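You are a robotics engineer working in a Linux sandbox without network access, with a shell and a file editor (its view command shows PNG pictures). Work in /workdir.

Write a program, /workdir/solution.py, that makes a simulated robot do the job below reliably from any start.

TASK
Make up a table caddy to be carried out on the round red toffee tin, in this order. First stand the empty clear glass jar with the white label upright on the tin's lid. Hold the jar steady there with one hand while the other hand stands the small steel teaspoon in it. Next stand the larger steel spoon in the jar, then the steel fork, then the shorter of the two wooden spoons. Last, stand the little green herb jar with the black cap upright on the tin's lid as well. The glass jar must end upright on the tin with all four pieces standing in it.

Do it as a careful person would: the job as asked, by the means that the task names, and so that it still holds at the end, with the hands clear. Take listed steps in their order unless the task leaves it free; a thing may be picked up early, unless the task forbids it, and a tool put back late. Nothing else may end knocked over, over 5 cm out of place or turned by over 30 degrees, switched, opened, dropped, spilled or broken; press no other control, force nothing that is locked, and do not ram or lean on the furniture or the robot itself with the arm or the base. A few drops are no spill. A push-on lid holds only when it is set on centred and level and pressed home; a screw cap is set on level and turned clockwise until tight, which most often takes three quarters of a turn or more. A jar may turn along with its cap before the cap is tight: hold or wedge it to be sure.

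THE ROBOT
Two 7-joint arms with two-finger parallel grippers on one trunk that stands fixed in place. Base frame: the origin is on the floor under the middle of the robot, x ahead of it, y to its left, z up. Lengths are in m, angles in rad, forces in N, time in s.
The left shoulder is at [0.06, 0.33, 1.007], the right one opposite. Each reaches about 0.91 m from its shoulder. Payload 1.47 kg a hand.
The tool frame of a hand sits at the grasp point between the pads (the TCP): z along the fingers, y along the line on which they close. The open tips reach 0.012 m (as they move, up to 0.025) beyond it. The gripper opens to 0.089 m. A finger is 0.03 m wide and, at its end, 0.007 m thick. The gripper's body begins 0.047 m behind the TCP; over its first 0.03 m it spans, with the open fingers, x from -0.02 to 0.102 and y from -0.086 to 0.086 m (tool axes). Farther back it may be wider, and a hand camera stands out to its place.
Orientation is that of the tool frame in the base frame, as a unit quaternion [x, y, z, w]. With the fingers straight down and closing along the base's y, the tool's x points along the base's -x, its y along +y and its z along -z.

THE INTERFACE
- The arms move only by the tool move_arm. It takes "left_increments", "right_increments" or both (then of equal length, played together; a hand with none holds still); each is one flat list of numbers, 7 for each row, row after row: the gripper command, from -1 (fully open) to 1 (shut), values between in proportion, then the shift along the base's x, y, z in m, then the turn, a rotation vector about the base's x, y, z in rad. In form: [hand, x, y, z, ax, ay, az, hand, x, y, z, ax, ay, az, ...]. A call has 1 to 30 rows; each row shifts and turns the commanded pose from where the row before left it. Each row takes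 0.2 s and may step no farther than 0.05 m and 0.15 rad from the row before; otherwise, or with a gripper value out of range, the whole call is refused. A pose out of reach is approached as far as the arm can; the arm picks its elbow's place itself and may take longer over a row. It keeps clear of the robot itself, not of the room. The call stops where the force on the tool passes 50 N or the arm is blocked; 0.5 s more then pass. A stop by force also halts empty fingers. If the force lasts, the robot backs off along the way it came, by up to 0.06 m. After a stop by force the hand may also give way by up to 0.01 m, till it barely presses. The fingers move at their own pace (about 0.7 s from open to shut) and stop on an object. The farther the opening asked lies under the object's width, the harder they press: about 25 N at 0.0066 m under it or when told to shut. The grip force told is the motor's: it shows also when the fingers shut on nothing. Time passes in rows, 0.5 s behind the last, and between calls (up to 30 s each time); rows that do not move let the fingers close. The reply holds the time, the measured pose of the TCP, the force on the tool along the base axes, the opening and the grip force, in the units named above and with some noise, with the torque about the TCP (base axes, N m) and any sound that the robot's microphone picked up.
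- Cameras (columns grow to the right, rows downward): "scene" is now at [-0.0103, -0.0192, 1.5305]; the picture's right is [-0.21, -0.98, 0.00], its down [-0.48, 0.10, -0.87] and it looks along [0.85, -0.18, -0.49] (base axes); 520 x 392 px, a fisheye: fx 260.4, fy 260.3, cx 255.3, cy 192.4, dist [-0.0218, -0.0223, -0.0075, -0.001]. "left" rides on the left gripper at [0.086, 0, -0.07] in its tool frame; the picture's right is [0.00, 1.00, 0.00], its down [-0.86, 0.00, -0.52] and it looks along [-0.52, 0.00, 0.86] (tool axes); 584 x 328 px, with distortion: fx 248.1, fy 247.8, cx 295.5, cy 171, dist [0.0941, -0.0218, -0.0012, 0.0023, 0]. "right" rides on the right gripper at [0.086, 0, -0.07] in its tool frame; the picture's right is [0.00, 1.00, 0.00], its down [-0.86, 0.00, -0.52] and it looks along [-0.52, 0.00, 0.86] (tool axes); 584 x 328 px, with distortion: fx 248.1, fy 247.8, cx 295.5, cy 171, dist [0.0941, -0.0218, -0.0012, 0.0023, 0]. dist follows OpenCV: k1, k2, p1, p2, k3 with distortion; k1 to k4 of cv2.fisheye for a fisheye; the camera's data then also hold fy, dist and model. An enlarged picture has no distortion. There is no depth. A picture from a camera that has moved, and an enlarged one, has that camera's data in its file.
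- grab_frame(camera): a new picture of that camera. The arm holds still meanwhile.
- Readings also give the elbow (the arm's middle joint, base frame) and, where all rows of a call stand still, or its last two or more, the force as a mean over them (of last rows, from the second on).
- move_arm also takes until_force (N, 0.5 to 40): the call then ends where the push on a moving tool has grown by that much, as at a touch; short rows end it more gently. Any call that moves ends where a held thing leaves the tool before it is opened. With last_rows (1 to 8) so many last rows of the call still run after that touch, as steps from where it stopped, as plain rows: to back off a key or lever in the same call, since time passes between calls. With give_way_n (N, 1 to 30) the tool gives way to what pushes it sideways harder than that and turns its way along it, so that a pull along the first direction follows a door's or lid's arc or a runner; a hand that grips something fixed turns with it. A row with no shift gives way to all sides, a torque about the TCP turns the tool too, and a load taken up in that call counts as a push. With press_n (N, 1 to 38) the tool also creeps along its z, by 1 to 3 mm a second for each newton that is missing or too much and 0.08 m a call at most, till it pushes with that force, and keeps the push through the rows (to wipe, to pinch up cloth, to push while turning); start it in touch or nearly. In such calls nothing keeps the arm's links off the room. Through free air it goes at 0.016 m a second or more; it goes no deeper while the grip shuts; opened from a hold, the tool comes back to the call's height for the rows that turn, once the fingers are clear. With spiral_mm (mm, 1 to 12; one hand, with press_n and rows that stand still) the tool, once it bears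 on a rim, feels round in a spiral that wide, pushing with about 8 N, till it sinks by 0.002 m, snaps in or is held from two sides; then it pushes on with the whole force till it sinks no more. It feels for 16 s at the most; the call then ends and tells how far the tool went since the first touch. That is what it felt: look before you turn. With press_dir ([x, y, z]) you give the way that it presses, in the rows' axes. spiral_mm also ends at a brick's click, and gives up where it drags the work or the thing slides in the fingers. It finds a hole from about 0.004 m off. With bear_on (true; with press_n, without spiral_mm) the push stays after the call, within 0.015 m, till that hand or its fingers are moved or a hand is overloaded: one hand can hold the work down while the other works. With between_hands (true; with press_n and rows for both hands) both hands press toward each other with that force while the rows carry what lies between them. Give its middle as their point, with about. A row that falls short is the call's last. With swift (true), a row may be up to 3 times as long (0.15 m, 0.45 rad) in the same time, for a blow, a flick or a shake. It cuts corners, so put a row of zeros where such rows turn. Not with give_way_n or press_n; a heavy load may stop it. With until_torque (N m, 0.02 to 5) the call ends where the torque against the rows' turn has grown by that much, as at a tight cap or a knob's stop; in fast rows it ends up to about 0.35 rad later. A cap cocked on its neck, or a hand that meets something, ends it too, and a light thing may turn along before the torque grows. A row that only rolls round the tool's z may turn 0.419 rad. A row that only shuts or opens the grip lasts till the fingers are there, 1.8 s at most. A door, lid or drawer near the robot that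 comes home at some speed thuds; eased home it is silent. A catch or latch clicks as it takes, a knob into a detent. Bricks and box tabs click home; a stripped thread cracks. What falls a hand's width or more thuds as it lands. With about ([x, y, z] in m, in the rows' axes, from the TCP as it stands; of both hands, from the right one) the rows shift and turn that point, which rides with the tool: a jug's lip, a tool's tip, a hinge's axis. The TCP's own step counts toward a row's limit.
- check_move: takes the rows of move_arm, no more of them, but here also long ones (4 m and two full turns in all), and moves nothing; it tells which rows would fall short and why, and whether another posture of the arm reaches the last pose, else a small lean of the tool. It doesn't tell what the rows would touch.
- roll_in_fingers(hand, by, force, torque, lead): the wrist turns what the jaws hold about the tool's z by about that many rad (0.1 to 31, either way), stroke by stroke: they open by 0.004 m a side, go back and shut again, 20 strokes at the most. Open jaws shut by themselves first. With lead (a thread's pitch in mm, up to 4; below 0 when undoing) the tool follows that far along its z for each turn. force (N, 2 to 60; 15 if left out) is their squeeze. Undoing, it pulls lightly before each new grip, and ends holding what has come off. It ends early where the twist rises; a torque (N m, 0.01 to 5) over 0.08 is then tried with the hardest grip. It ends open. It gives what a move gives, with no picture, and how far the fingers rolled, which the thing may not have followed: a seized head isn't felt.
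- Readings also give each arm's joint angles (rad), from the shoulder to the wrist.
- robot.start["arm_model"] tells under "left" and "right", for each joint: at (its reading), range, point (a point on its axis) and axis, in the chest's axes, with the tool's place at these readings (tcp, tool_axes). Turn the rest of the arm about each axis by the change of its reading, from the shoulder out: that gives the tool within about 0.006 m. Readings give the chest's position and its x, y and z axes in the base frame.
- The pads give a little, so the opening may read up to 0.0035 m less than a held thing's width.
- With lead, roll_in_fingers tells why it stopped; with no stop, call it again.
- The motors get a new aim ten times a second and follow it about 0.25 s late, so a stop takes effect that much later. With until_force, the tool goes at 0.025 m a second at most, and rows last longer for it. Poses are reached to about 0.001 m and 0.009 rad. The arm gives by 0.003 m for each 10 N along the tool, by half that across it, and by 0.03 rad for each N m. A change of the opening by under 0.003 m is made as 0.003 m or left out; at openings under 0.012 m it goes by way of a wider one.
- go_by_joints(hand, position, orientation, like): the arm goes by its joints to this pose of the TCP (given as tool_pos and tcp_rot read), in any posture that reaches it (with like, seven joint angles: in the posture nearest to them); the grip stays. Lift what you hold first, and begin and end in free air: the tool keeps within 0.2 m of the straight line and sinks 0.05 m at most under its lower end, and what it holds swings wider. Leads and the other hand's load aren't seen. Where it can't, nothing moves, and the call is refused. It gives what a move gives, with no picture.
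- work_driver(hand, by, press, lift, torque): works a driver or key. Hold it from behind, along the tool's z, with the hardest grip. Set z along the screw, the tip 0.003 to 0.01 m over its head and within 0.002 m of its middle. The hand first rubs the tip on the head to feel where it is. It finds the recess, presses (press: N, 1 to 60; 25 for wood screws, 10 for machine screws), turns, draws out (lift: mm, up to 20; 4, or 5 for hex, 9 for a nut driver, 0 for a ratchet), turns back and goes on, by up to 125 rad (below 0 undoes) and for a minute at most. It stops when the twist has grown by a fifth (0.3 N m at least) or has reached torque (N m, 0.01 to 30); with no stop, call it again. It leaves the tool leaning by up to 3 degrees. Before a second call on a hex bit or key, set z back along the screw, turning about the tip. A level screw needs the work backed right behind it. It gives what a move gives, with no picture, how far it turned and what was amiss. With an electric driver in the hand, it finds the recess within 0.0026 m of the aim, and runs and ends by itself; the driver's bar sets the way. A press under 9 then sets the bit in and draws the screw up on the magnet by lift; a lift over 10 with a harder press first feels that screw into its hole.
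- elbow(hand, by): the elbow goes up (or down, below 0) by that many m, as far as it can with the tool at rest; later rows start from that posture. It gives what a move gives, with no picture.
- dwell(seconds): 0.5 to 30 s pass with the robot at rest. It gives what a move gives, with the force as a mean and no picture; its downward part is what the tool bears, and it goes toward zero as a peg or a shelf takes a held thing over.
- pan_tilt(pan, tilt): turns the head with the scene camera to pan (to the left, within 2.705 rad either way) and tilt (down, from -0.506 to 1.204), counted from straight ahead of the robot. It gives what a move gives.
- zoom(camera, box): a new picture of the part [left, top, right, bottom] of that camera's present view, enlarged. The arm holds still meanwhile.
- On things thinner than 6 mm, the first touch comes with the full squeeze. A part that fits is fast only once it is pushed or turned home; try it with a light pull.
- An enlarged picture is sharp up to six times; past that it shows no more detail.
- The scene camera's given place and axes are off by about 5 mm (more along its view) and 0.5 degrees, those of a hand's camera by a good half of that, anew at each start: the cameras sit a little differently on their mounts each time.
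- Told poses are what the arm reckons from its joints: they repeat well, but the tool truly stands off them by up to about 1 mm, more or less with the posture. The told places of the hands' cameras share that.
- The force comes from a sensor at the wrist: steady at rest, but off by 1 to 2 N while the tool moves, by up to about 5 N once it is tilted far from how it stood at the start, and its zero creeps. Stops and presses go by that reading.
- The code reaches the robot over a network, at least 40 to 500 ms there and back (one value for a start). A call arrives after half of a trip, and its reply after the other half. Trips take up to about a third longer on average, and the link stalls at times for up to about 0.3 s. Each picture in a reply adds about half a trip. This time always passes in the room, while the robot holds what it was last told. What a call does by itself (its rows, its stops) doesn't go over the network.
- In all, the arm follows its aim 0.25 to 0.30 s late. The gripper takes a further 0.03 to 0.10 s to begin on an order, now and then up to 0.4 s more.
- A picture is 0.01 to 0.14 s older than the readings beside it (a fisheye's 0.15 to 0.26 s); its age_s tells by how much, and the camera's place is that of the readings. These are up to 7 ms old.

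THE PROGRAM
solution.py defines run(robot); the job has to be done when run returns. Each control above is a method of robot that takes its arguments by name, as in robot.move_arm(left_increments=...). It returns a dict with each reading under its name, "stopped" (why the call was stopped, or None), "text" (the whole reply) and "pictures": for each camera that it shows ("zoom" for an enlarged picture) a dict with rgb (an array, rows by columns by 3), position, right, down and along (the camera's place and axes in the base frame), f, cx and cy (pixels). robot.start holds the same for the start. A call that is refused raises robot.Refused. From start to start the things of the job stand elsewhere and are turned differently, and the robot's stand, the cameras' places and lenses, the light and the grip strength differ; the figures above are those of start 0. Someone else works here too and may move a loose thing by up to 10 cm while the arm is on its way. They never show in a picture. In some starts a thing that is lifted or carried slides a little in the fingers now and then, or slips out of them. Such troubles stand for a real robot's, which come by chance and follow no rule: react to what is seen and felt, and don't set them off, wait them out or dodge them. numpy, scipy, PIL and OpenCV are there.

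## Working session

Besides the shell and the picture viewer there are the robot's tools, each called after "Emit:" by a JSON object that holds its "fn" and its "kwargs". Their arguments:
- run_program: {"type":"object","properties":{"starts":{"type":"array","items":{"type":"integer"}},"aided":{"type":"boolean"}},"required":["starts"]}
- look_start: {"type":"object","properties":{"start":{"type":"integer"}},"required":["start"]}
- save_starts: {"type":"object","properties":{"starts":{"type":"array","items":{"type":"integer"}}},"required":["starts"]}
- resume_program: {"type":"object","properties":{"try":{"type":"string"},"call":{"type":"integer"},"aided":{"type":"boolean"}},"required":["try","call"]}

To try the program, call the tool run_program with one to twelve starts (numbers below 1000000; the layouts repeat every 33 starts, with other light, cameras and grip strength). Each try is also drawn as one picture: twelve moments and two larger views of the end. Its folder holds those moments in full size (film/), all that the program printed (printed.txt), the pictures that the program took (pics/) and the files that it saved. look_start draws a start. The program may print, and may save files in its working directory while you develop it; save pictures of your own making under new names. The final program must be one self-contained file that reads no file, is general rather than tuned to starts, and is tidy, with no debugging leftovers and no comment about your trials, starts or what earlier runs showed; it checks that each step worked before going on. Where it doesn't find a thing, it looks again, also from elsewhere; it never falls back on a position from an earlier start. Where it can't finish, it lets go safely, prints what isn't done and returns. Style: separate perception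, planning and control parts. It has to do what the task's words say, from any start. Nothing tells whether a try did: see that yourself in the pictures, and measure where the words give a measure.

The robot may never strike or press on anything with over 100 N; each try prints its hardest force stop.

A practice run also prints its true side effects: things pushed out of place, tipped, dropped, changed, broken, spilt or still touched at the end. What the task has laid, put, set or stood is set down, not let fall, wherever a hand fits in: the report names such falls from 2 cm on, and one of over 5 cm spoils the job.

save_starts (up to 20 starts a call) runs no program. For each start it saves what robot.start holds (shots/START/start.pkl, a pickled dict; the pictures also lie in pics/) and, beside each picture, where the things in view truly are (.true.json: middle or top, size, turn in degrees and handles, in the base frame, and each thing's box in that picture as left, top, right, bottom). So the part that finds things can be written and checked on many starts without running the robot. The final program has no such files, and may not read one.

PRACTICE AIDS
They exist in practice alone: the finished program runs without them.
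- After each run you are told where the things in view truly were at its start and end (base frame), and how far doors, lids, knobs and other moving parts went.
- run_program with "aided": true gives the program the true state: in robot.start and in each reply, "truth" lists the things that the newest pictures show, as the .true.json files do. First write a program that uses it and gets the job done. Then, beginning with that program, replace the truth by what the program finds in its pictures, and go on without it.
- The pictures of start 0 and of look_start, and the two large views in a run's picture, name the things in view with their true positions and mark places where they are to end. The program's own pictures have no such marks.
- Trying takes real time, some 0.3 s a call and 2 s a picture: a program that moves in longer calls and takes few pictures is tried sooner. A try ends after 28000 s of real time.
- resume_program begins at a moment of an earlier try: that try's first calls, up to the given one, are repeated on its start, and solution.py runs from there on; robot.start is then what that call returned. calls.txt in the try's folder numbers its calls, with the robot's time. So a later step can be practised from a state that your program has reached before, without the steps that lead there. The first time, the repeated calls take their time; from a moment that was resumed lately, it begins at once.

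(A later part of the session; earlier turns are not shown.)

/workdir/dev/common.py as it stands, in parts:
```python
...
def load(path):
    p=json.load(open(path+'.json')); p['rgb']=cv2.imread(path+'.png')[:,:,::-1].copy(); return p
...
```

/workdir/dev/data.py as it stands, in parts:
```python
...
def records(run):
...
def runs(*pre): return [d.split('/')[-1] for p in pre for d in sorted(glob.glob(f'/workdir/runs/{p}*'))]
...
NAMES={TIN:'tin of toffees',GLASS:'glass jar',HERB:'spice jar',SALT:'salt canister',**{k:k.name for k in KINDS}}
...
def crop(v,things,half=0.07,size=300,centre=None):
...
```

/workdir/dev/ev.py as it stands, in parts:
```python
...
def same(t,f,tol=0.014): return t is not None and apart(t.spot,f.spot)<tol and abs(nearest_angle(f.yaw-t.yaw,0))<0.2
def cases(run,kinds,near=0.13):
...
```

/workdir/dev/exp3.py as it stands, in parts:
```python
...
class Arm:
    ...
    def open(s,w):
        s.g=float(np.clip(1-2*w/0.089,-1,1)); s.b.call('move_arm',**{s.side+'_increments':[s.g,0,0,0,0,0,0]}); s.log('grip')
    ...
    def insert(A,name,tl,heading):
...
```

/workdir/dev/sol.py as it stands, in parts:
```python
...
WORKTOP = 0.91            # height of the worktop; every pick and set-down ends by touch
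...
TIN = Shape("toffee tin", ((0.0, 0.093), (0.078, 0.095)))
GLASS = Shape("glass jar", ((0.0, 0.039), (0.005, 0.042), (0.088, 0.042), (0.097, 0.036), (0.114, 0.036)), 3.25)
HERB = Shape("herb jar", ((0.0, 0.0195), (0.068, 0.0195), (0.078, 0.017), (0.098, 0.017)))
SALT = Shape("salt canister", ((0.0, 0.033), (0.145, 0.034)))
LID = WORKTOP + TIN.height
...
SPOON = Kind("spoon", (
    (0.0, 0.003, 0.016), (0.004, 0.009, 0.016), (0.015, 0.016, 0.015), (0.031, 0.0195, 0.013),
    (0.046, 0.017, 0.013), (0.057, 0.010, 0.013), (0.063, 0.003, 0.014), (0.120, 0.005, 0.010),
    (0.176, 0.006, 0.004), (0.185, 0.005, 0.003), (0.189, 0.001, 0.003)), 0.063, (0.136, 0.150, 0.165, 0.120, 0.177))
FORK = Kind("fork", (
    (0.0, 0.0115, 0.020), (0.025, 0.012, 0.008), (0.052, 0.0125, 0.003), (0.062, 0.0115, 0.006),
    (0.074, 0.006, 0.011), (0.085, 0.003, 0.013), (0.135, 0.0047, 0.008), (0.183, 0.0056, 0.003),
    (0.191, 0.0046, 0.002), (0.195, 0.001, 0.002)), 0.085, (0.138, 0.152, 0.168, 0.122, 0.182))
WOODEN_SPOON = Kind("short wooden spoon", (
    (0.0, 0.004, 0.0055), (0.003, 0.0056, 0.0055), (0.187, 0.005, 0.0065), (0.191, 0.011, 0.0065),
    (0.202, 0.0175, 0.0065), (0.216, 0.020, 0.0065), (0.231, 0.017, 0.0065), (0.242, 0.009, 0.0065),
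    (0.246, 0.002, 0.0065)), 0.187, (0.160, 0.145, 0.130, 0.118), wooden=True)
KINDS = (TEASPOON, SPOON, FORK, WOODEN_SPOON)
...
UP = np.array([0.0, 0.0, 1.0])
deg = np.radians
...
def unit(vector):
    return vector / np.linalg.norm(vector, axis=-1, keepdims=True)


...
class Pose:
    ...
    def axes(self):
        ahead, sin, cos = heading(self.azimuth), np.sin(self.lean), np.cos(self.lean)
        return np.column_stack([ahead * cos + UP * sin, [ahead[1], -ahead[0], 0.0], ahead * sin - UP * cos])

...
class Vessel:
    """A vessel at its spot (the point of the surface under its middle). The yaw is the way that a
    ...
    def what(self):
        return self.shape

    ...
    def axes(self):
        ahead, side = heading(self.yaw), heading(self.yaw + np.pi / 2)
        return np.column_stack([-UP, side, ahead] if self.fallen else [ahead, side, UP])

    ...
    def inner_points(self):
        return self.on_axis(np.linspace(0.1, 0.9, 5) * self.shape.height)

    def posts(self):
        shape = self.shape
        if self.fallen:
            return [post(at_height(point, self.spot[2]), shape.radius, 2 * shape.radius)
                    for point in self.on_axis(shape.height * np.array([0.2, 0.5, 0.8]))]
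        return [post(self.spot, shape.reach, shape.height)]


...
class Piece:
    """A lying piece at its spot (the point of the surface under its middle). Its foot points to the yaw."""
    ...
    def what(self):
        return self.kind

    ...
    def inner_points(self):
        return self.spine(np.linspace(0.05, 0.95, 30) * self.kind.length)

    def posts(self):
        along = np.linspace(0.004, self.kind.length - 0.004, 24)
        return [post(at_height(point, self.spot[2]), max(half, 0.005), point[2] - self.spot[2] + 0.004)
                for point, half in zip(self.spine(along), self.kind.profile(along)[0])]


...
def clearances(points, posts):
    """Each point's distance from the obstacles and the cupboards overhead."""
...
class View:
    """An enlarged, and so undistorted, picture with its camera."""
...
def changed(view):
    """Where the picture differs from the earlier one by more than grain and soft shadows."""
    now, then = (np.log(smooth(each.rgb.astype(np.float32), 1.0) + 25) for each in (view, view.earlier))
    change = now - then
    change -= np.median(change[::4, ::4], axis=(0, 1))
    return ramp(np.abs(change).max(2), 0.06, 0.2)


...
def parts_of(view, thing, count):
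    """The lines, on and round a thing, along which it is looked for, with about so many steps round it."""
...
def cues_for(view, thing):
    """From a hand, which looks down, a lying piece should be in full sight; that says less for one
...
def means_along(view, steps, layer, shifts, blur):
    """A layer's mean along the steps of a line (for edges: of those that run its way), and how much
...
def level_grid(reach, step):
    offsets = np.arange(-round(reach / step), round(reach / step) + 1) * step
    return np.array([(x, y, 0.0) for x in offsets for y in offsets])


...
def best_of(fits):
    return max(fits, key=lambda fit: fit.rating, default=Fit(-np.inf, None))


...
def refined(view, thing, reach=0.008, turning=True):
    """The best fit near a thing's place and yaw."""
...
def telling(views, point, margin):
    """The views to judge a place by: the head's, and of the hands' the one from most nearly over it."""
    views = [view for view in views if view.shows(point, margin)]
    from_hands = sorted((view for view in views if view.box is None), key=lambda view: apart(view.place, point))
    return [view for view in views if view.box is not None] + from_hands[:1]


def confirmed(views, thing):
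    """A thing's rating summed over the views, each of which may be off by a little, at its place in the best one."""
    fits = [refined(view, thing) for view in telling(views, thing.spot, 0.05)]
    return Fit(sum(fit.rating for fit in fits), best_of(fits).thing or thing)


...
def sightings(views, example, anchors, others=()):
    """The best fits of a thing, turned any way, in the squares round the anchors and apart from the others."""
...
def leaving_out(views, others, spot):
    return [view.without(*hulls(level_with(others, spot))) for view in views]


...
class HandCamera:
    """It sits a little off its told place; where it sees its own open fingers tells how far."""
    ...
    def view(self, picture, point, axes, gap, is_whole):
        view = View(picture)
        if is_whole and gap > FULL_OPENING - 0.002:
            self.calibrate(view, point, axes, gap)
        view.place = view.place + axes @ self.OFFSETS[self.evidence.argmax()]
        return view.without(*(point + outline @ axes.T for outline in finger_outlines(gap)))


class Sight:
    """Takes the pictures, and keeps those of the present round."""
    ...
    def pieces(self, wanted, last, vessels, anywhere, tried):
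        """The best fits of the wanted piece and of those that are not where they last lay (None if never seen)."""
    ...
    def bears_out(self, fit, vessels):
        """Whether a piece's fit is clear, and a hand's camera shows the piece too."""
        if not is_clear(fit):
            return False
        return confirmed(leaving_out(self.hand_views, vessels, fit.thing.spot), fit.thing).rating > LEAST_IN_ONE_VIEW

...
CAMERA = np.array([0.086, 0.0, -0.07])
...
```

```bash
cd /workdir/dev; cat replay.py | head -50; cat logger.py | head -50; cat data.py | head -60
```

```text
"""replay a logged run through a program: python3 replay.py RUN [own|cur] -> import and use"""
import sys,glob,importlib.util,json,pickle,numpy as np
from common import *
from lg import log,shots,fn
class End(Exception): pass
class Replay:
    class Refused(Exception): pass
    def __init__(s,run,stop=None,hook=None):
        s.L=log(run); s.P={e['n']:p for e,p,l in shots(run)}; s.n=0; s.stop=stop; s.hook=hook
        s.start=dict(s.L[0]); k=int(run.split('start')[1])
        if 'arm_model' not in s.start: s.start['arm_model']=start(k if k<36 else k%33)['arm_model']
    def __getattr__(s,name):
        def f(**k):
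            s.n+=1
            if s.n>=len(s.L) or (s.stop and s.n>s.stop): raise End()
            e=dict(s.L[s.n])
            if e['call']!=name: raise End(f'diverged at {s.n}: {name} vs {e["call"]}')
            e['pictures']={e['pics'][0]:load(s.P[s.n])} if e['pics'] else {}
            if s.hook: s.hook(s.n)
            return e
        return f
def module(run=None):
    path=glob.glob(f'/workdir/runs/{run}*')[0]+'/solution.py' if run else '/workdir/dev/sol.py'
    spec=importlib.util.spec_from_file_location('prog',path); m=importlib.util.module_from_spec(spec); sys.modules['prog']=m; spec.loader.exec_module(m); return m
def tx(t): return 'None' if t is None else '%s(%.3f %.3f %.2f|%.0f%s)'%(t.what.name,*t.spot,np.degrees(t.yaw)%360,' F' if t.fallen and hasattr(t,'shape') else '')
def play(run,stop=None,own=True,verbose=True,m=None):
    m=m or module(run if own else None); r=Replay(run,stop); C=m.Caddy(r)
    if verbose:
        s0=m.search
        def search(*a,**k):
            f=s0(*a,**k); print('   n',r.n,'search',tx(f.thing),'%.1f'%f.rating); return f
        m.search=search
    try: C.make()
    except End as e: print('end',r.n,e)
    return m,C,r
if __name__=='__main__':
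    play(sys.argv[1],int(sys.argv[2]) if len(sys.argv)>2 else None)


class _Logged:
    def __init__(s,robot):
        s._r=robot; s.start=robot.start; s.Refused=robot.Refused; s._f=open('log.jsonl','w'); s._n=0; s._put('start',{},robot.start)
    def _put(s,name,k,r):
        import json,sys,time
        f=sys._getframe(2); st=[]
        while f: st.append(f.f_code.co_name+':'+str(f.f_lineno)); f=f.f_back
        d={a:b for a,b in r.items() if a not in('pictures','text')}
        d.update(n=s._n,call=name,args={a:(len(b)//7 if a.endswith('increments') else b) for a,b in k.items()},stack=st,pics=list(r.get('pictures',{})),heard=[l for l in r.get('text','').split('\n') if 'heard' in l],cpu=time.process_time())
        s._f.write(json.dumps(d,default=lambda o:o.tolist())+'\n'); s._f.flush(); s._n+=1
    def __getattr__(s,name):
        def f(**k):
            r=getattr(s._r,name)(**k); s._put(name,k,r); return r
        return f
_run=run
def run(robot): _run(_Logged(robot))
"""all logged pictures as pinhole pictures with the truth known at that time"""
import sys,glob,pickle,os
from common import *
from lg import *
def pinhole(p):
    if p.get('dist') is None or p.get('model')=='fisheye': return p
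    K=np.array([[p['f'],0,p['cx']],[0,p['fy'],p['cy']],[0,0,1]]); K2=np.array([[255.9,0,296.8],[0,255.9,169.8],[0,0,1]])
    m=cv2.initUndistortRectifyMap(K,np.array(p['dist'],float),None,K2,(584,327),cv2.CV_32FC2)[0]
    return dict(p,rgb=cv2.remap(p['rgb'],m,None,cv2.INTER_CUBIC,borderMode=cv2.BORDER_REPLICATE),f=255.9,fy=255.9,cx=296.8,cy=169.8,dist=None)
def records(run):
    out=[]; T={}; byn={e['n']:(p,l) for e,p,l in shots(run)}
    for e in log(run):
        seen=set()
        for t in e.get('truth',[]):
            if 'centre' in t: T[t['name']]=t; seen.add(t['name'])
            elif 'top' in t: T[t['name']+' top']=t
        if e['n'] in byn:
            p,l=byn[e['n']]; out.append(dict(run=run,n=e['n'],cam=e['args']['camera'],box=e['args'].get('box'),path=p,fn=fn(e),T=dict(T),seen=seen,last={k:v for k,v in l.items() if k!='truth'}))
    return out
def pic(r): return pinhole(load(r['path']))
def runs(*pre): return [d.split('/')[-1] for p in pre for d in sorted(glob.glob(f'/workdir/runs/{p}*'))]
def allrec(*pre): return [r for run in runs(*pre) for r in records(run)]
import sol
from sol import *
NAMES={TIN:'tin of toffees',GLASS:'glass jar',HERB:'spice jar',SALT:'salt canister',**{k:k.name for k in KINDS}}
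def true(r,w):
    t=r['T'].get(NAMES[w])
    if not t and w is SALT and 'salt lid' not in r['T']: t=dict(centre=np.array(truth(int(r['run'].split('start')[1])%33)['short wooden spoon']['centre'])+[0.288,-0.262,0],foot_top_z=[0.91],yaw=0)
    if not t and w is SALT and 'salt lid' in r['T']: t=dict(r['T']['salt lid'],foot_top_z=[0.91])
    if not t: return None
    z=t['foot_top_z'][0]; spot=at_height(t['centre'],WORKTOP if z<0.96 else LID); yaw=deg(t['yaw'])
    if z>0.92 and not (abs(z-LID)<0.002 and isinstance(w,Shape)): return None
    if isinstance(w,Kind): return Piece(w,spot,yaw+(np.pi/2 if w.wooden else 0))
    if t.get('tilt',0)>60: return Vessel(w,spot,azimuth_of(np.array(t['centre'])-r['T']['glass jar top']['top']) if w is GLASS else yaw,True)
    return Vessel(w,spot,yaw)
def crop(v,things,half=0.07,size=300,centre=None):
    c=centre if centre is not None else things[0].spot+(things[0].shape.height/2*UP if isinstance(things[0],Vessel) else 0)
    uv=v.project(c); h=half*v.focal/v.to_camera(c)[2]; k=size/2/h
    im=cv2.warpAffine(v.rgb,np.float32([[k,0,size/2-k*uv[0]],[0,k,size/2-k*uv[1]]]),(size,size),flags=cv2.INTER_CUBIC)
    im=np.clip(im.astype(float)*120/max(np.percentile(im,70),20),0,255).astype(np.uint8)
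    for t,col in zip(things,((0,255,255),(255,0,255),(255,255,0))):
        for nm,pt in parts_of(v,t,60).items():
            if nm in ('outline','rim','handle edge','head edge'):
                for p in v.project(pt[:,0]): cv2.circle(im,tuple(int(x) for x in np.round(((p-uv)*k+size/2)*16)),14,col,-1,cv2.LINE_AA,4)
    return im
def tool(r):
    l=r['last']; s=r['cam']; return np.array(l[s+'_tool_pos']),Rotation.from_quat(l[s+'_tcp_rot']).as_matrix(),l[s+'_finger_gap']
def views(run):
    """calibrated views of a run (cached)"""
    f=f'/tmp/views/{run}.pkl'; os.makedirs('/tmp/views',exist_ok=True)
    if not os.path.exists(f):
        V=views0(run); head=None
        for r,v in V:
            if r['cam']=='scene' and head is None:
                t=true(r,TIN); g=best_of(sightings([v],t,[t.spot])).thing; a,b=[(x.spot+0.078*UP-v.place)/np.linalg.norm(x.spot+0.078*UP-v.place) for x in (g,t)]
                head=Rotation.from_rotvec(np.cross(a,b)).as_matrix()
            if r['cam']=='scene': v.axes=v.axes@head.T
            elif not r['box']: v.visible[:,:4]=v.visible[:,-6:]=v.visible[:3]=v.visible[-3:]=0
        pickle.dump([(r,v.place,v.axes,v.visible.astype(bool)) for r,v in V],open(f,'wb'))
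    out=[]
```

```bash
cd /workdir/dev; python3 - <<'E'
import cv2,glob,numpy as np
R=lambda n,r='028_start1007':cv2.imread(f'/workdir/runs/{r}/pics/{n:03d}_zoom.png')
f=lambda a,h=400:cv2.resize(a,(int(a.shape[1]*h/a.shape[0]),h),interpolation=cv2.INTER_CUBIC)
A=np.hstack([f(R(210)),f(R(238)),f(R(204))]); B=np.hstack([f(R(134,'028_start1006')),f(R(122,'028_start1006')),f(R(140,'028_start1006'))])
cv2.imwrite('v.png',np.vstack([A,B]))
E
sed -n 122,160p ../runs/028_start1006/calls.txt | cut -c1-100 | paste - - - -; sed -n 108,122p ../runs/028_start1006/calls.txt | paste - - - -
```

```text
122 316.2 s move_arm	123 319.4 s move_arm	124 319.6 s zoom	125 328.6 s move_arm
126 352.6 s zoom	127 352.8 s zoom	128 353.3 s zoom	129 357.9 s move_arm
130 358.0 s zoom	131 360.2 s move_arm	132 360.3 s zoom	133 363.0 s move_arm
134 365.2 s move_arm	135 365.4 s zoom	136 380.3 s move_arm	137 384.2 s move_arm
138 384.4 s zoom	139 399.5 s move_arm	140 403.2 s move_arm	141 403.4 s zoom
142 405.8 s move_arm	143 405.9 s zoom	144 408.5 s move_arm	145 408.7 s zoom
146 411.5 s move_arm	147 411.6 s zoom	148 415.4 s move_arm	149 417.9 s move_arm
150 418.0 s zoom	151 432.0 s move_arm	152 432.1 s zoom	153 432.4 s zoom
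154 432.8 s zoom	155 437.5 s move_arm	156 437.6 s zoom	157 439.7 s move_arm
158 439.9 s zoom	159 443.3 s move_arm	160 445.6 s move_arm	
108 287.7 s move_arm	109 289.0 s move_arm	110 290.7 s move_arm	111 294.4 s move_arm
112 294.5 s zoom	113 297.6 s move_arm	114 302.0 s move_arm	115 303.1 s move_arm
116 305.4 s move_arm	117 307.1 s move_arm	118 312.8 s move_arm	119 313.0 s zoom
120 313.2 s zoom	121 313.7 s zoom	122 316.2 s move_arm	
```

View /workdir/dev/v.png

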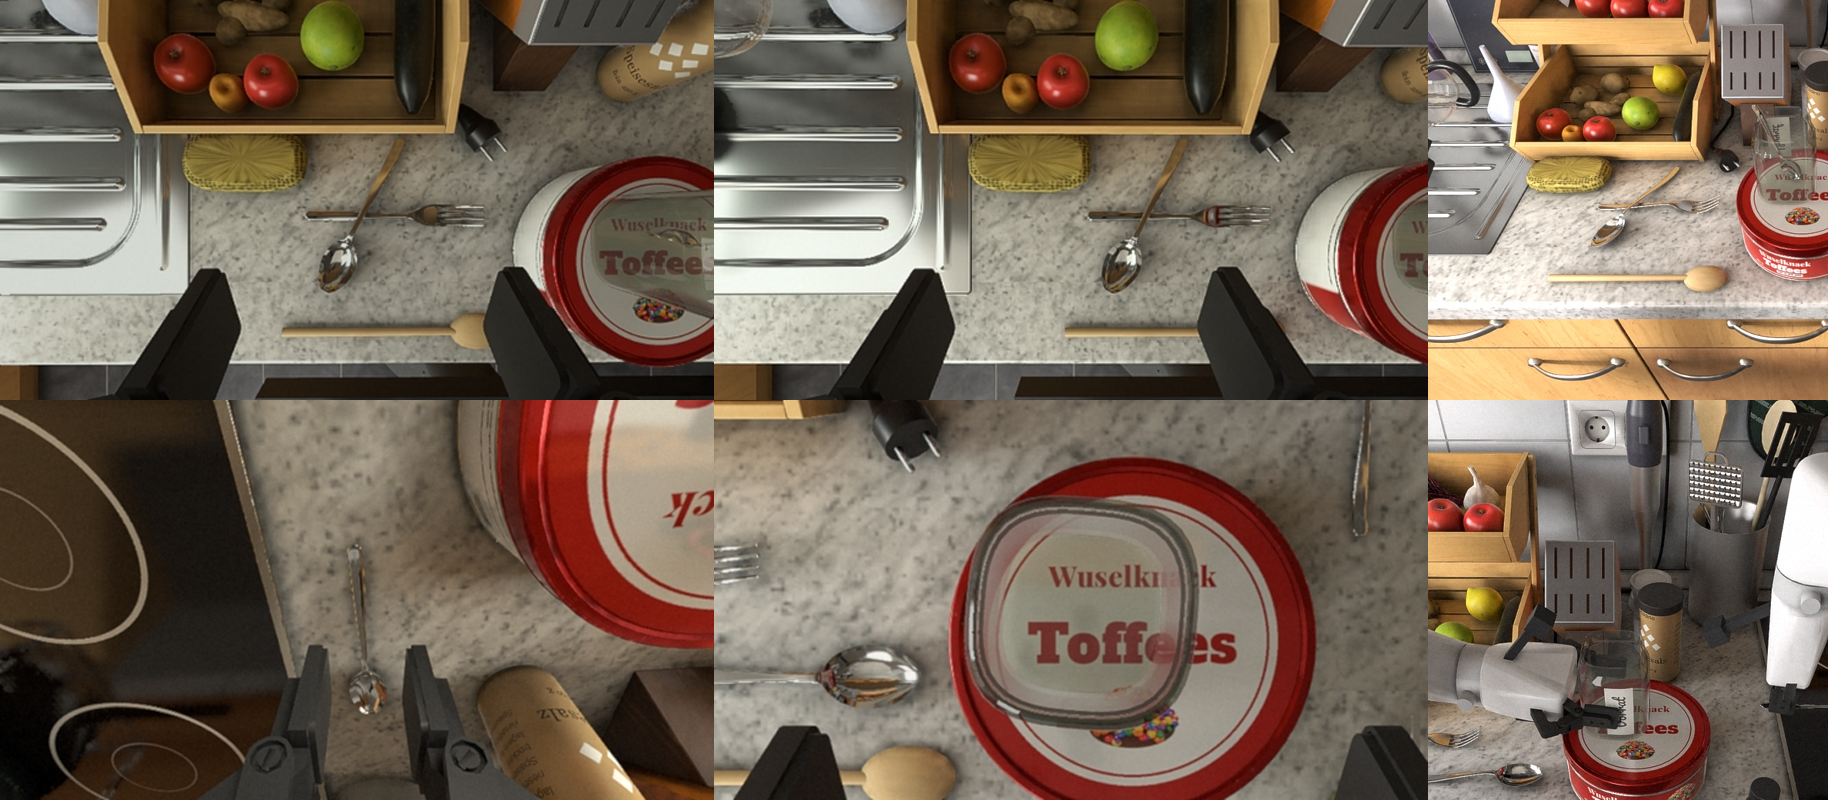

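```bash
cd /workdir/dev; cat > raw.py <<'E'
"""views of an unlogged run"""
import sys,glob,json
from common import *
import sol
from sol import *
def rawpic(run,n):
    return load(glob.glob(f'/workdir/runs/{run}/pics/{n:03d}_zoom.png')[0])
CAMAX=np.array([[0,1,0],[-0.855,0,-0.5186],[-0.5186,0,0.855]])
class Raw:
    def __init__(s,run,tin):
        s.run=run; s.ns=[int(f.split('/')[-1][:3]) for f in sorted(glob.glob(f'/workdir/runs/{run}/pics/*_zoom.png'))]
        s.cams={'left':HandCamera(),'right':HandCamera()}
        v=View(rawpic(run,s.ns[0])); g=best_of(sightings([v],tin,[tin.spot])).thing
        a,b=[unit(x.spot+0.078*UP-v.place) for x in (g,tin)]; s.head=Rotation.from_rotvec(np.cross(a,b)).as_matrix()
        s.first=[s.headview(n) for n in s.ns[:2]]
    def headview(s,n,earlier=None):
        v=View(rawpic(s.run,n)); v.box=np.zeros(4); v.earlier=earlier or v; v.axes=v.axes@s.head.T; return v
    def hand(s,n,side,gap=0.0888):
        p=rawpic(s.run,n); A=np.array([p['right'],p['down'],p['along']]); axes=Rotation.from_matrix(A.T@CAMAX).as_matrix()
        return s.cams[side].view(p,np.array(p['position'])-axes@CAMERA,axes,gap,True)
def explain(view,thing):
    parts=parts_of(view,thing,120); out=[]
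    for names,layer,w,level in cues_for(view,thing):
        m=[means_along(view,parts[n],layer,np.zeros((1,3)),0.0006) for n in names.split(', ')]
        out.append('%s/%s %.1f'%(names[:14],layer.__name__[:5],w*np.min([a-level*b for a,b in m])))
    return '; '.join(out)
def tx(t): return 'None' if t is None else '%s(%.3f %.3f %.2f|%.0f)'%(t.what.name,*t.spot,np.degrees(t.yaw)%360)
E
cat > /tmp/s1007.py <<'E'
import sys; sys.path.insert(0,'/workdir/dev')
from raw import *
P=lambda x,y,z=WORKTOP:np.array([x,y,z])
tin=Vessel(TIN,P(0.43,0.02)); R=Raw('028_start1007',tin)
ves=[tin,Vessel(GLASS,P(0.448,0.043,LID),deg(92)),Vessel(SALT,P(0.628,-0.012)),Vessel(HERB,P(0.353,-0.123))]
fork=Piece(FORK,P(0.47,0.25),deg(-90)); wood=Piece(WOODEN_SPOON,P(0.34,0.25),deg(90)); old=Piece(SPOON,P(0.405,0.24),deg(-90),True)
true=Piece(SPOON,P(0.472,0.282),deg(154),True)
H=[R.headview(203,R.first[0]),R.headview(204,R.first[1])]; V=[R.hand(n,'left') for n in (208,210)]
if __name__=='__main__':
  for nm,oth in (('with fork',ves+[fork,wood]),('no fork',ves+[wood])):
    for v in leaving_out([H[1]]+V,oth,true.spot):
        f=refined(v,true); print(nm,'%.1f'%f.rating,tx(f.thing),explain(v,f.thing))
  print('clash',np.mean(clearances(true.inner_points(),fork.posts())<0.002))
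  S=Sight(None); S.head_views=H; S.hand_views=V
  for k,f in S.pieces(SPOON,{SPOON:old,FORK:fork,WOODEN_SPOON:wood},ves,False,[]).items(): print(k.name,'%.1f'%f.rating,tx(f.thing),S.bears_out(f,ves))
  print('fork',confirmed(leaving_out(H+V,ves,fork.spot),fork).rating)
E
python3 /tmp/s1007.py; sed -n 240,280p ../src/a_head.py
```

```text
        if self.fallen:
            return [post(at_height(point, self.spot[2]), shape.radius, 2 * shape.radius)
                    for point in self.on_axis(shape.height * np.array([0.2, 0.5, 0.8]))]
        return [post(self.spot, shape.reach, shape.height)]


@dataclass(frozen=True, eq=False)
class Piece:
    """A lying piece at its spot (the point of the surface under its middle). Its foot points to the yaw."""
    kind: Kind
    spot: np.ndarray
    yaw: float
    is_new: bool = False      # whether it has come to its place since the start
    period, fallen = 2 * np.pi, True

    @property
    def what(self):
        return self.kind

    def to_base(self, local):
        return self.spot + local @ np.array([heading(self.yaw), heading(self.yaw + np.pi / 2), UP])

    def spine(self, along, side=0.0):
        """Points of its middle line (or, at side 1 or -1, of an edge) at these distances from the foot."""
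        half, height = self.kind.profile(along)
        return self.to_base(np.stack([self.kind.length / 2 - np.asarray(along), side * half, height], -1))

    def hull(self, sides=8):
        return np.concatenate([self.spine(np.linspace(0.0, self.kind.length, sides), side) for side in (-1, 1)])

    def convex_parts(self):
        return list(self.hull(24).reshape(2, 6, 4, 3).swapaxes(0, 1).reshape(6, 8, 3))

    def inner_points(self):
        return self.spine(np.linspace(0.05, 0.95, 30) * self.kind.length)

    def posts(self):
        along = np.linspace(0.004, self.kind.length - 0.004, 24)
        return [post(at_height(point, self.spot[2]), max(half, 0.005), point[2] - self.spot[2] + 0.004)
                for point, half in zip(self.spine(along), self.kind.profile(along)[0])]
Traceback (most recent call last):
  File "/tmp/s1007.py", line 4, in <module>
    tin=Vessel(TIN,P(0.43,0.02)); R=Raw('028_start1007',tin)
                                    ~~~^^^^^^^^^^^^^^^^^^^^^
  File "/workdir/dev/raw.py", line 13, in __init__
    v=View(rawpic(run,s.ns[0])); g=best_of(sightings([v],tin,[tin.spot])).thing
           ~~~~~~^^^^^^^^^^^^^
  File "/workdir/dev/raw.py", line 7, in rawpic
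    return load(glob.glob(f'/workdir/runs/{run}/pics/{n:03d}_zoom.png')[0])
  File "/workdir/dev/common.py", line 12, in load
    p=json.load(open(path+'.json')); p['rgb']=cv2.imread(path+'.png')[:,:,::-1].copy(); return p
                ~~~~^^^^^^^^^^^^^^
FileNotFoundError: [Errno 2] No such file or directory: '/workdir/runs/028_start1007/pics/007_zoom.png.json'
```

```bash
cd /workdir/dev; sed -i "s/_zoom.png')\[0\])/_zoom.png')[0][:-4])/" raw.py; python3 /tmp/s1007.py
```

```text
with fork -2.8 spoon(0.462 0.276 0.91|152) handle edge/faint -0.0; head edge/faint 1.3; head/busy -2.6; head edge, nec/faint -2.4; by the handle/odd -0.5; by the handle/faint -1.4; past the end/busy -2.9; past the foot/busy 0.1; round/busy 0.3; round/faint -1.5; handle/chang 3.6; head/chang 3.1; body/clutt -0.0
with fork 3.8 spoon(0.471 0.285 0.91|153) handle edge/faint 0.4; head edge/faint 2.0; head/busy 0.8; head edge, nec/faint 0.2; by the handle/odd -0.3; by the handle/faint 0.0; past the end/busy -2.4; past the foot/busy 0.3; round/busy 0.2; round/faint 0.2; handle edge, h/in_si 2.5
with fork 1.8 spoon(0.478 0.281 0.91|152) handle edge/faint 0.5; head edge/faint 1.0; head/busy 0.8; head edge, nec/faint 4.3; by the handle/odd 0.1; by the handle/faint 0.1; past the end/busy -7.1; past the foot/busy -0.1; round/busy 0.0; round/faint -0.5; handle edge, h/in_si 2.5
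no fork -3.2 spoon(0.475 0.279 0.91|152) handle edge/faint 0.0; head edge/faint 0.7; head/busy -0.6; head edge, nec/faint 2.8; by the handle/odd -1.9; by the handle/faint -1.7; past the end/busy -3.7; past the foot/busy -0.1; round/busy -1.3; round/faint -3.0; handle/chang 3.9; head/chang 1.6; body/clutt -0.0
no fork 4.0 spoon(0.476 0.284 0.91|151) handle edge/faint 0.2; head edge/faint 0.6; head/busy 0.6; head edge, nec/faint 2.8; by the handle/odd -0.6; by the handle/faint 1.0; past the end/busy -3.1; past the foot/busy -0.0; round/busy -0.8; round/faint 0.2; handle edge, h/in_si 3.0
no fork 4.4 spoon(0.476 0.283 0.91|154) handle edge/faint 0.3; head edge/faint 1.4; head/busy 1.0; head edge, nec/faint 5.7; by the handle/odd -0.2; by the handle/faint 0.9; past the end/busy -7.7; past the foot/busy 0.2; round/busy -0.7; round/faint 0.4; handle edge, h/in_si 3.0
clash 0.1
spoon 4.5 spoon(0.351 0.221 0.91|267) False
fork 22.23468165844679
```

```bash
cd /workdir/dev; ls -t *.py | head -20; cat ev.py; sed -n 60,90p data.py; cat close.py | head -30
```

```text
raw.py
sol.py
mcj.py
close.py
exp7.py
exp6.py
fake.py
mc.py
mc2.py
ev.py
train2.py
train.py
feat.py
cand.py
an.py
elb.py
arm_low.py
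trace.py
data.py
held.py
"""local search for pieces with the head's views and one hand view; prints true and false ratings"""
import os; os.environ['OMP_NUM_THREADS']='1'; os.environ['OPENBLAS_NUM_THREADS']='1'
from data import *
from replay import tx
from cand import rim
import time,multiprocessing as mp
cv2.setNumThreads(1)
def same(t,f,tol=0.014): return t is not None and apart(t.spot,f.spot)<tol and abs(nearest_angle(f.yaw-t.yaw,0))<0.2
def cases(run,kinds,near=0.13):
    heads=[]; done=set(); last=-9
    for r,v in views(run):
        if r['cam']=='scene':
            if 'scan' in r['fn'] or (run<'012' and 'survey' in r['fn']): heads=(heads if r['n']==last+1 else [])+[v]; last=r['n']
            continue
        if (r['box'] and r['box'][0]>0) or v.axes[2,2]>-0.99 or v.place[2]<1.2: continue
        T={w:true(r,w) for w in NAMES}; T={w:t for w,t in T.items() if t is not None}
        for k in kinds:
            if k in T and apart(T[k].spot,v.place)<near:
                key=(k.name,*np.round(T[k].spot,2),*np.round(v.place[:2]/0.04),len(heads) and bool(T[GLASS].spot[2]>0.95) if GLASS in T else 0)
                if key not in done: done.add(key); yield r,k,T,heads[:2],v
def job(run):
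    out=[]
    for r,k,T,heads,v in cases(run,[k for k in KINDS if k.name[:2] in sys.argv[1].split(',')]):
        others=[t for w,t in T.items() if w is not k and not(w is GLASS and t.spot[2]<0.95)]+[rim(run)]; t=T[k]; t0=time.time()
        vs=leaving_out(heads+[v],others,t.spot); A=list(t.spot+[0.02,0.03,0]+level_grid(0.11,0.11))
        C=[f for f in sightings(vs,Piece(k,t.spot,0,False),A,others)]; rank=next((i for i,f in enumerate(C) if same(t,f.thing)),-1); C=[f for f in C if not clashes(f.thing,others)]
        F=best_of(f for f in C if not (apart(t.spot,f.thing.spot)<0.03 and abs(nearest_angle(f.thing.yaw-t.yaw,0))<0.3))
        out.append((k.name,run,r['n'],rank,confirmed(vs,t).rating,best_of(f for f in C if same(t,f.thing)).rating,F.rating,tx(F.thing),tx(t),time.time()-t0))
    return out
if __name__=='__main__':
    with mp.Pool(2,maxtasksperchild=1) as p: O=sum(p.map(job,runs(*sys.argv[2:]),1),[])
    for k in dict.fromkeys(o[0] for o in O):
        L=[o for o in O if o[0]==k]; print(k,len(L),'t%.1f'%np.mean([o[-1] for o in L]),'ranks',np.bincount([o[3]+1 for o in L]),'true',np.round(sorted(o[4] for o in L)[:8],1),'false',np.round(sorted(-o[6] for o in L)[:8],1))
        for o in sorted(L,key=lambda o:o[5]-o[6])[:7]: print('   ',o[1],o[2],'rank',o[3],'%.1f %.1f F %.1f'%o[4:7],o[7][-22:],o[8][-22:])
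    out=[]
    for r,p,A,vis in pickle.load(open(f,'rb')):
        v=View(pic(r)); v.place,v.axes,v.visible=p,A,vis.astype(np.float32); out.append((r,v))
        if r['cam']=='scene': v.box=r['box']; v.earlier=next(w for q,w in out if q['cam']=='scene' and q['box']==r['box'])
    return out
def views0(run):
    C={'left':HandCamera(),'right':HandCamera()}; out=[]; R=records(run)
    for r in R:
        if r['cam']=='scene':
            if r['box']: out.append((r,View(pic(r))))
        elif r['box'] and r['box'][0]>0:
            v=View(pic(r)); c=C[r['cam']]; v.place=v.place+tool(r)[1]@c.OFFSETS[c.evidence.argmax()]; out.append((r,v))
        else:
            c=C[r['cam']]; out.append((r,c.view(pic(r),*tool(r),True))); r['off']=c.OFFSETS[c.evidence.argmax()]; r['ev']=c.evidence.max()
    return out
"""close looks at pieces before a pinch or press: cached views, priors and truths"""
import os; os.environ['OMP_NUM_THREADS']='1'; os.environ['OPENBLAS_NUM_THREADS']='1'
from data import *
from cand import rim
import multiprocessing as mp
cv2.setNumThreads(1)
def collect(run):
    out=[]; C={'left':HandCamera(),'right':HandCamera()}; L=log(run)
    for r in records(run):
        if r['cam']=='scene' or (r['box'] and r['box'][0]>0): continue
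        v=C[r['cam']].view(pic(r),*tool(r),True)
        if 'hover_over' not in r['fn']: continue
        p,M,gap=tool(r); az=np.arctan2(M[0,1],-M[1,1]); tip=p+0.025*M[:,2]
        T={w:true(r,w) for w in NAMES}; T={w:t for w,t in T.items() if t is not None}
        c=[(np.linalg.norm(T[k].inner_points()[:,:2]-tip[:2],axis=1).min(),k.name) for k in KINDS if k in T]
        if not c or min(c)[0]>0.012: continue
        k=next(k for k in KINDS if k.name==min(c)[1])
        out.append(dict(run=run,n=r['n'],path=r['path'],kind=k.name,place=v.place,axes=v.axes,vis=np.packbits(v.visible>0),shape=v.visible.shape,tip=tip,az=az,press='press_on_piece' in r['fn'],T=r['T']))
    return out
def view_of(c):
    v=View(pinhole(load(c['path']))); v.place,v.axes=c['place'],c['axes']; v.visible=np.unpackbits(c['vis'])[:np.prod(c['shape'])].reshape(c['shape']).astype(np.float32); return v
def things_of(c):
    T={w:true(c,w) for w in NAMES}; T={w:t for w,t in T.items() if t is not None}
    k=next(k for k in KINDS if k.name==c['kind']); t=T[k]
    return t,[x for w,x in T.items() if isinstance(w,Shape) and not(w is GLASS and x.spot[2]<0.95)]+[rim(c['run'])]
def along_of(c,t): return t.kind.length/2-(c['tip']-t.spot)@heading(t.yaw)
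def errors(c,t,f):
    a=float(np.clip(along_of(c,t),0,t.kind.length)); d=f.spine(a)-t.spine(a)
    return d@heading(t.yaw+np.pi/2)*1e3,d@heading(t.yaw)*1e3,np.degrees(nearest_angle(f.yaw-t.yaw,0))
def cases(): return [c for f in sorted(glob.glob('/tmp/close/*.pkl')) for c in pickle.load(open(f,'rb'))]
```

```bash
cd /workdir/dev; cat > nw.py <<'E'
"""dropped pieces: true and false ratings under different scorings"""
from ev import *
import raw
def collect(run):
    out=[]; first={}
    for r in records(run):
        for k in KINDS:
            if k not in first and true(r,k) is not None: first[k]=true(r,k)
    if not any(true(r,k) is not None and not same(first[k],true(r,k),0.02) for r in records(run) for k in first): return []
    seen=set()
    for r,k,T,heads,v in cases(run,KINDS,0.07):
        key=(k.name,*np.round(T[k].spot,2))
        if same(first[k],T[k],0.02) or len(heads)<2 or key in seen: continue
        seen.add(key); others=[t for w,t in T.items() if w is not k and not(w is GLASS and t.spot[2]<0.95)]
        out.append((run,r['n'],replace(T[k],is_new=True),others,heads+[v]))
    return out
def slim(v,e=True):
    return dict(rgb=v.rgb,position=v.place,right=v.axes[0],down=v.axes[1],along=v.axes[2],f=v.focal,cx=v.centre[0],cy=v.centre[1],vis=v.visible>0,box=v.box,earlier=slim(v.earlier,False) if e and v.box is not None else None)
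def fat(d):
    v=View(d); v.visible=d['vis'].astype(np.float32); v.box=d['box']; v.earlier=fat(d['earlier']) if d['earlier'] else None; return v
def pk(t): return (t.what.name,t.spot,t.yaw)
def unpk(a,new=False):
    w=next(w for w in NAMES if w.name==a[0]); return Piece(w,a[1],a[2],new) if isinstance(w,Kind) else Vessel(w,a[1],a[2])
def job(run):
    try: return [(a,n,pk(t),[pk(o) for o in O],[slim(v) for v in V]) for a,n,t,O,V in collect(run)]
    except Exception as e: print(run,repr(e)); return []
if __name__=='__main__':
    rs=[r for r in runs('01','02') if r>'013' and os.path.exists(f'/workdir/runs/{r}/log.jsonl')]
    with mp.Pool(2,maxtasksperchild=1) as p: O=sum(p.map(job,rs,1),[])
    sys.path.insert(0,'/tmp'); import s1007 as s
    for v in s.V: O.append(('1007',0,pk(s.true),[pk(o) for o in s.ves+[s.fork,s.wood]],[slim(w) for w in s.H+[v]]))
    pickle.dump(O,open('/tmp/nw.pkl','wb')); print(len(rs),len(O),[(o[0],o[2][0][:2]) for o in O])
E
ls /tmp/views | wc -l; ls ../runs | wc -l; time timeout 560 python3 nw.py
```

```text
58
114
71 82 [('014_start70', 'sh'), ('015_start11', 'te'), ('015_start11', 'fo'), ('015_start11', 'sh'), ('015_start13', 'te'), ('015_start19', 'te'), ('015_start19', 'te'), ('015_start72', 'te'), ('016_start11', 'te'), ('016_start19', 'te'), ('016_start19', 'te'), ('016_start19', 'te'), ('016_start3', 'te'), ('016_start72', 'te'), ('016_start72', 'te'), ('017_start101', 'te'), ('017_start104', 'te'), ('017_start107', 'te'), ('017_start108', 'te'), ('018_start100', 'te'), ('018_start108', 'te'), ('018_start113', 'te'), ('018_start113', 'te'), ('018_start113', 'te'), ('018_start113', 'te'), ('018_start117', 'sp'), ('018_start120', 'te'), ('019_start113', 'te'), ('019_start113', 'te'), ('019_start113', 'sh'), ('019_start124', 'te'), ('019_start124',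 'te'), ('019_start124', 'te'), ('019_start126', 'sp'), ('019_start132', 'te'), ('020_start113', 'te'), ('021_start133', 'te'), ('021_start137', 'te'), ('021_start137', 'te'), ('021_start146', 'te'), ('021_start148', 'te'), ('021_start157', 'te'), ('021_start163', 'fo'), ('021_start163', 'fo'), ('023_start166', 'te'), ('023_start174', 'te'), ('023_start174', 'te'), ('023_start174', 'te'), ('023_start176', 'te'), ('023_start182', 'te'), ('023_start189', 'sh'), ('023_start191', 'te'), ('024_start200', 'te'), ('024_start200', 'sh'), ('024_start203', 'te'), ('024_start203', 'sp'), ('024_start207', 'te'), ('024_start207', 'te'), ('024_start207', 'te'), ('024_start212', 'te'), ('025_start206', 'te'), ('025_start214', 'te'), ('025_start219', 'te'), ('025_start221', 'te'), ('025_start221', 'te'), ('025_start230', 'te'), ('025_start230', 'te'), ('025_start230', 'te'), ('025_start230', 'te'), ('025_start230', 'te'), ('025_start230', 'te'), ('025_start230', 'te'), ('025_start231', 'te'), ('025_start240', 'te'), ('025_start240', 'te'), ('025_start248', 'te'), ('025_start250', 'te'), ('026_start230', 'te'), ('026_start230', 'te'), ('027_start240', 'te'), ('1007', 'sp'), ('1007', 'sp')]
real	1m42.338s
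user	2m2.700s
sys	0m20.077s
```

```bash
cd /workdir/dev; cat > nw2.py <<'E'
from nw import *
import sol
O=pickle.load(open('/tmp/nw.pkl','rb'))
def make(cap,gain,beside):
    def ratings(view, things, shifts, blur, count):
        table = np.zeros((len(things), len(shifts)))
        for row, thing in zip(table, things):
            parts = parts_of(view, thing, count); C=cues_for(view, thing)
            if beside and view.box is not None: C=C+(("by the handle",changed,-beside,0.3),("past the end",changed,-beside,0.3),("past the foot",changed,-beside,0.3))
            for names, layer, weight, level in C:
                means = [means_along(view, parts[name], layer, shifts, blur) for name in names.split(", ")]
                c=weight * np.min([mean - level * visible for mean, visible in means], axis=0)
                if layer is changed and weight>0: c=c*gain
                row += np.maximum(c,-cap) if weight<0 and layer not in (cluttered,changed) else c
        return table
    return ratings
VAR=eval(sys.argv[1])
def one(o):
    run,n,t,others,V=o; t=unpk(t,True); others=[unpk(x) for x in others]; V=[fat(v) for v in V]; out=[]
    vs=leaving_out(V,others,t.spot); A=list(t.spot+[0.02,0.03,0]+level_grid(0.11,0.11))
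    for var in VAR:
        sol.ratings=make(*var); C=sightings(vs,t,A,others)
        on=lambda f:np.mean(clearances(f.thing.inner_points(),t.posts())<0.003)>0.4
        F=best_of(f for f in C if not on(f)); G=best_of(f for f in C if on(f) and not same(t,f.thing,0.02)); T=best_of(f for f in C if same(t,f.thing,0.02))
        out.append((T.rating,F.rating,G.rating,confirmed(vs[2:],T.thing or t).rating,confirmed(vs[2:],F.thing).rating if F.thing else -99))
    return out
if __name__=='__main__':
    O=[o for o in O if o[2][0][:2]!='sh']
    with mp.Pool(2) as p: R=np.array(p.map(one,O,1))
    pickle.dump(R,open('/tmp/nw2.pkl','wb')); np.set_printoptions(precision=1,suppress=True,linewidth=200)
    for i,var in enumerate(VAR):
        r=R[:,i]; print(var,'true low',np.sort(r[:,0])[:10],'false high',-np.sort(-r[:,1])[:8],'margin',np.sort(r[:,0]-r[:,1])[:6],'flip',np.sort(r[:,0]-r[:,2])[:6],'hand',np.sort(r[:,3])[:6])
        print('    1007',r[-2:].ravel(),'sp/fo',[tuple(np.round(x[:2],0).tolist()) for x,o in zip(r,O) if o[2][0][:2]!='te'])
E
time timeout 570 python3 nw2.py "[(99,1,0),(2,1,0),(2,1.5,0),(2,1.5,6)]"
```

```text
real	9m30.041s
user	0m0.671s
sys	0m0.345s
```

```bash
cd /workdir/dev; pkill -f nw2.py; cat > /tmp/t1.py <<'E'
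import sys; sys.path.insert(0,'/workdir/dev'); sys.argv=['x','[(99,1,0),(2,1,0),(2,1.5,6)]']
from nw2 import *
for o in (O[-1],O[1]):
    t0=time.time(); print(np.round(one(o),1),time.time()-t0,flush=True)
E
timeout 100 python3 /tmp/t1.py; uptime; free -g | head -2
```

```text
[[-1.1  4.8 -inf  1.8  4.9]
 [ 5.7  4.8 -inf  7.   4.9]
 [10.4  7.8 -inf  7.   4.9]] 10.184037923812866
[[17.2 12.5 -inf 10.7  6.5]
 [21.8 12.5 -inf 14.6  6.5]
 [23.9  8.9 -inf 14.6  6.5]] 10.654791116714478
 18:22:57 up 20:51,  0 users,  load average: 1.44, 1.71, 1.10
               total        used        free      shared  buff/cache   available
Mem:               3           0           3           0           0           3
```

```bash
cd /workdir/dev; cat > nw3.py <<'E'
import sys; sys.argv=['x','[]']
from nw2 import *
EXTRA=(("by the handle",changed,-1,0.3),("past the end",changed,-1,0.3),("past the foot",changed,-1,0.3),("by the head",changed,-1,0.3),("round",changed,-1,0.3))
def contribs(view,thing):
    parts=parts_of(view,thing,120); out={}
    for names,layer,w,level in cues_for(view,thing)+EXTRA*(view.box is not None):
        m=[means_along(view,parts[n],layer,np.zeros((1,3)),0.0006) for n in names.split(', ')]
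        out[names,layer.__name__,w]=float(w*np.min([a-level*b for a,b in m]))
    out['vis']=float(means_along(view,parts['body'],in_sight,np.zeros((1,3)),0.0006)[1][0]); return out
def one3(o):
    run,n,t,others,V=o; t=unpk(t,True); others=[unpk(x) for x in others]; V=[fat(v) for v in V]
    vs=leaving_out(V,others,t.spot); A=list(t.spot+[0.02,0.03,0]+level_grid(0.11,0.11))
    sol.ratings=make(2,1.25,3); C=sightings(vs,t,A,others); out=[]
    on=lambda f:np.mean(clearances(f.thing.inner_points(),t.posts())<0.003)>0.4
    for f in C:
        lab='T' if same(t,f.thing,0.02) else 'G' if on(f) else 'F'
        out.append((lab,pk(f.thing),[(v.box is not None,contribs(v,refined(v,f.thing).thing)) for v in telling(vs,f.thing.spot,0.05)]))
    return run,n,pk(t),out
if __name__=='__main__':
    O=[o for o in O if o[2][0][:2]!='sh']
    with mp.Pool(2) as p: pickle.dump(p.map(one3,O,1),open('/tmp/nw3.pkl','wb'))
E
nohup python3 nw3.py > /tmp/nw3.out 2>&1 &
cat > /tmp/t2.py <<'E'
import sys; sys.path.insert(0,'/workdir/dev'); sys.path.insert(0,'/tmp')
from s1007 import *
from data import crop
f=Piece(SPOON,P(0.351,0.221),deg(267),True); ims=[]
for v in leaving_out([H[1]]+V,ves+[fork,wood],true.spot):
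    g=refined(v,f); print('%.1f'%g.rating,explain(v,g.thing)); w=copy(v); w.rgb=(v.rgb*(0.6+0.4*v.visible[...,None])).astype(np.uint8); ims.append(crop(w,[g.thing,refined(v,true).thing],0.17,500,P(0.42,0.24)))
w=copy(H[1]); w.rgb=np.uint8(np.dstack([changed(w)*255]*3)); ims.append(crop(w,[],0.17,500,P(0.42,0.24)))
cv2.imwrite('/workdir/dev/v.png',np.hstack(ims)[...,::-1])
E
timeout 100 python3 /tmp/t2.py
```

```text
-0.1 handle edge/faint -0.3; head edge/faint 0.1; head/busy -0.5; head edge, nec/faint 0.4; by the handle/odd 0.1; by the handle/faint 0.3; past the end/busy -0.4; past the foot/busy 0.1; round/busy 0.8; round/faint 0.3; handle/chang -0.7; head/chang -0.4; body/clutt -0.0
4.6 handle edge/faint -0.9; head edge/faint 0.6; head/busy -0.3; head edge, nec/faint 0.1; by the handle/odd 0.2; by the handle/faint 1.4; past the end/busy 1.4; past the foot/busy 0.1; round/busy 0.2; round/faint 0.5; handle edge, h/in_si 1.3
4.9 handle edge/faint -0.5; head edge/faint 0.4; head/busy -0.2; head edge, nec/faint 1.5; by the handle/odd 0.2; by the handle/faint 1.4; past the end/busy 1.1; past the foot/busy -0.0; round/busy 0.1; round/faint 0.2; handle edge, h/in_si 0.7
```

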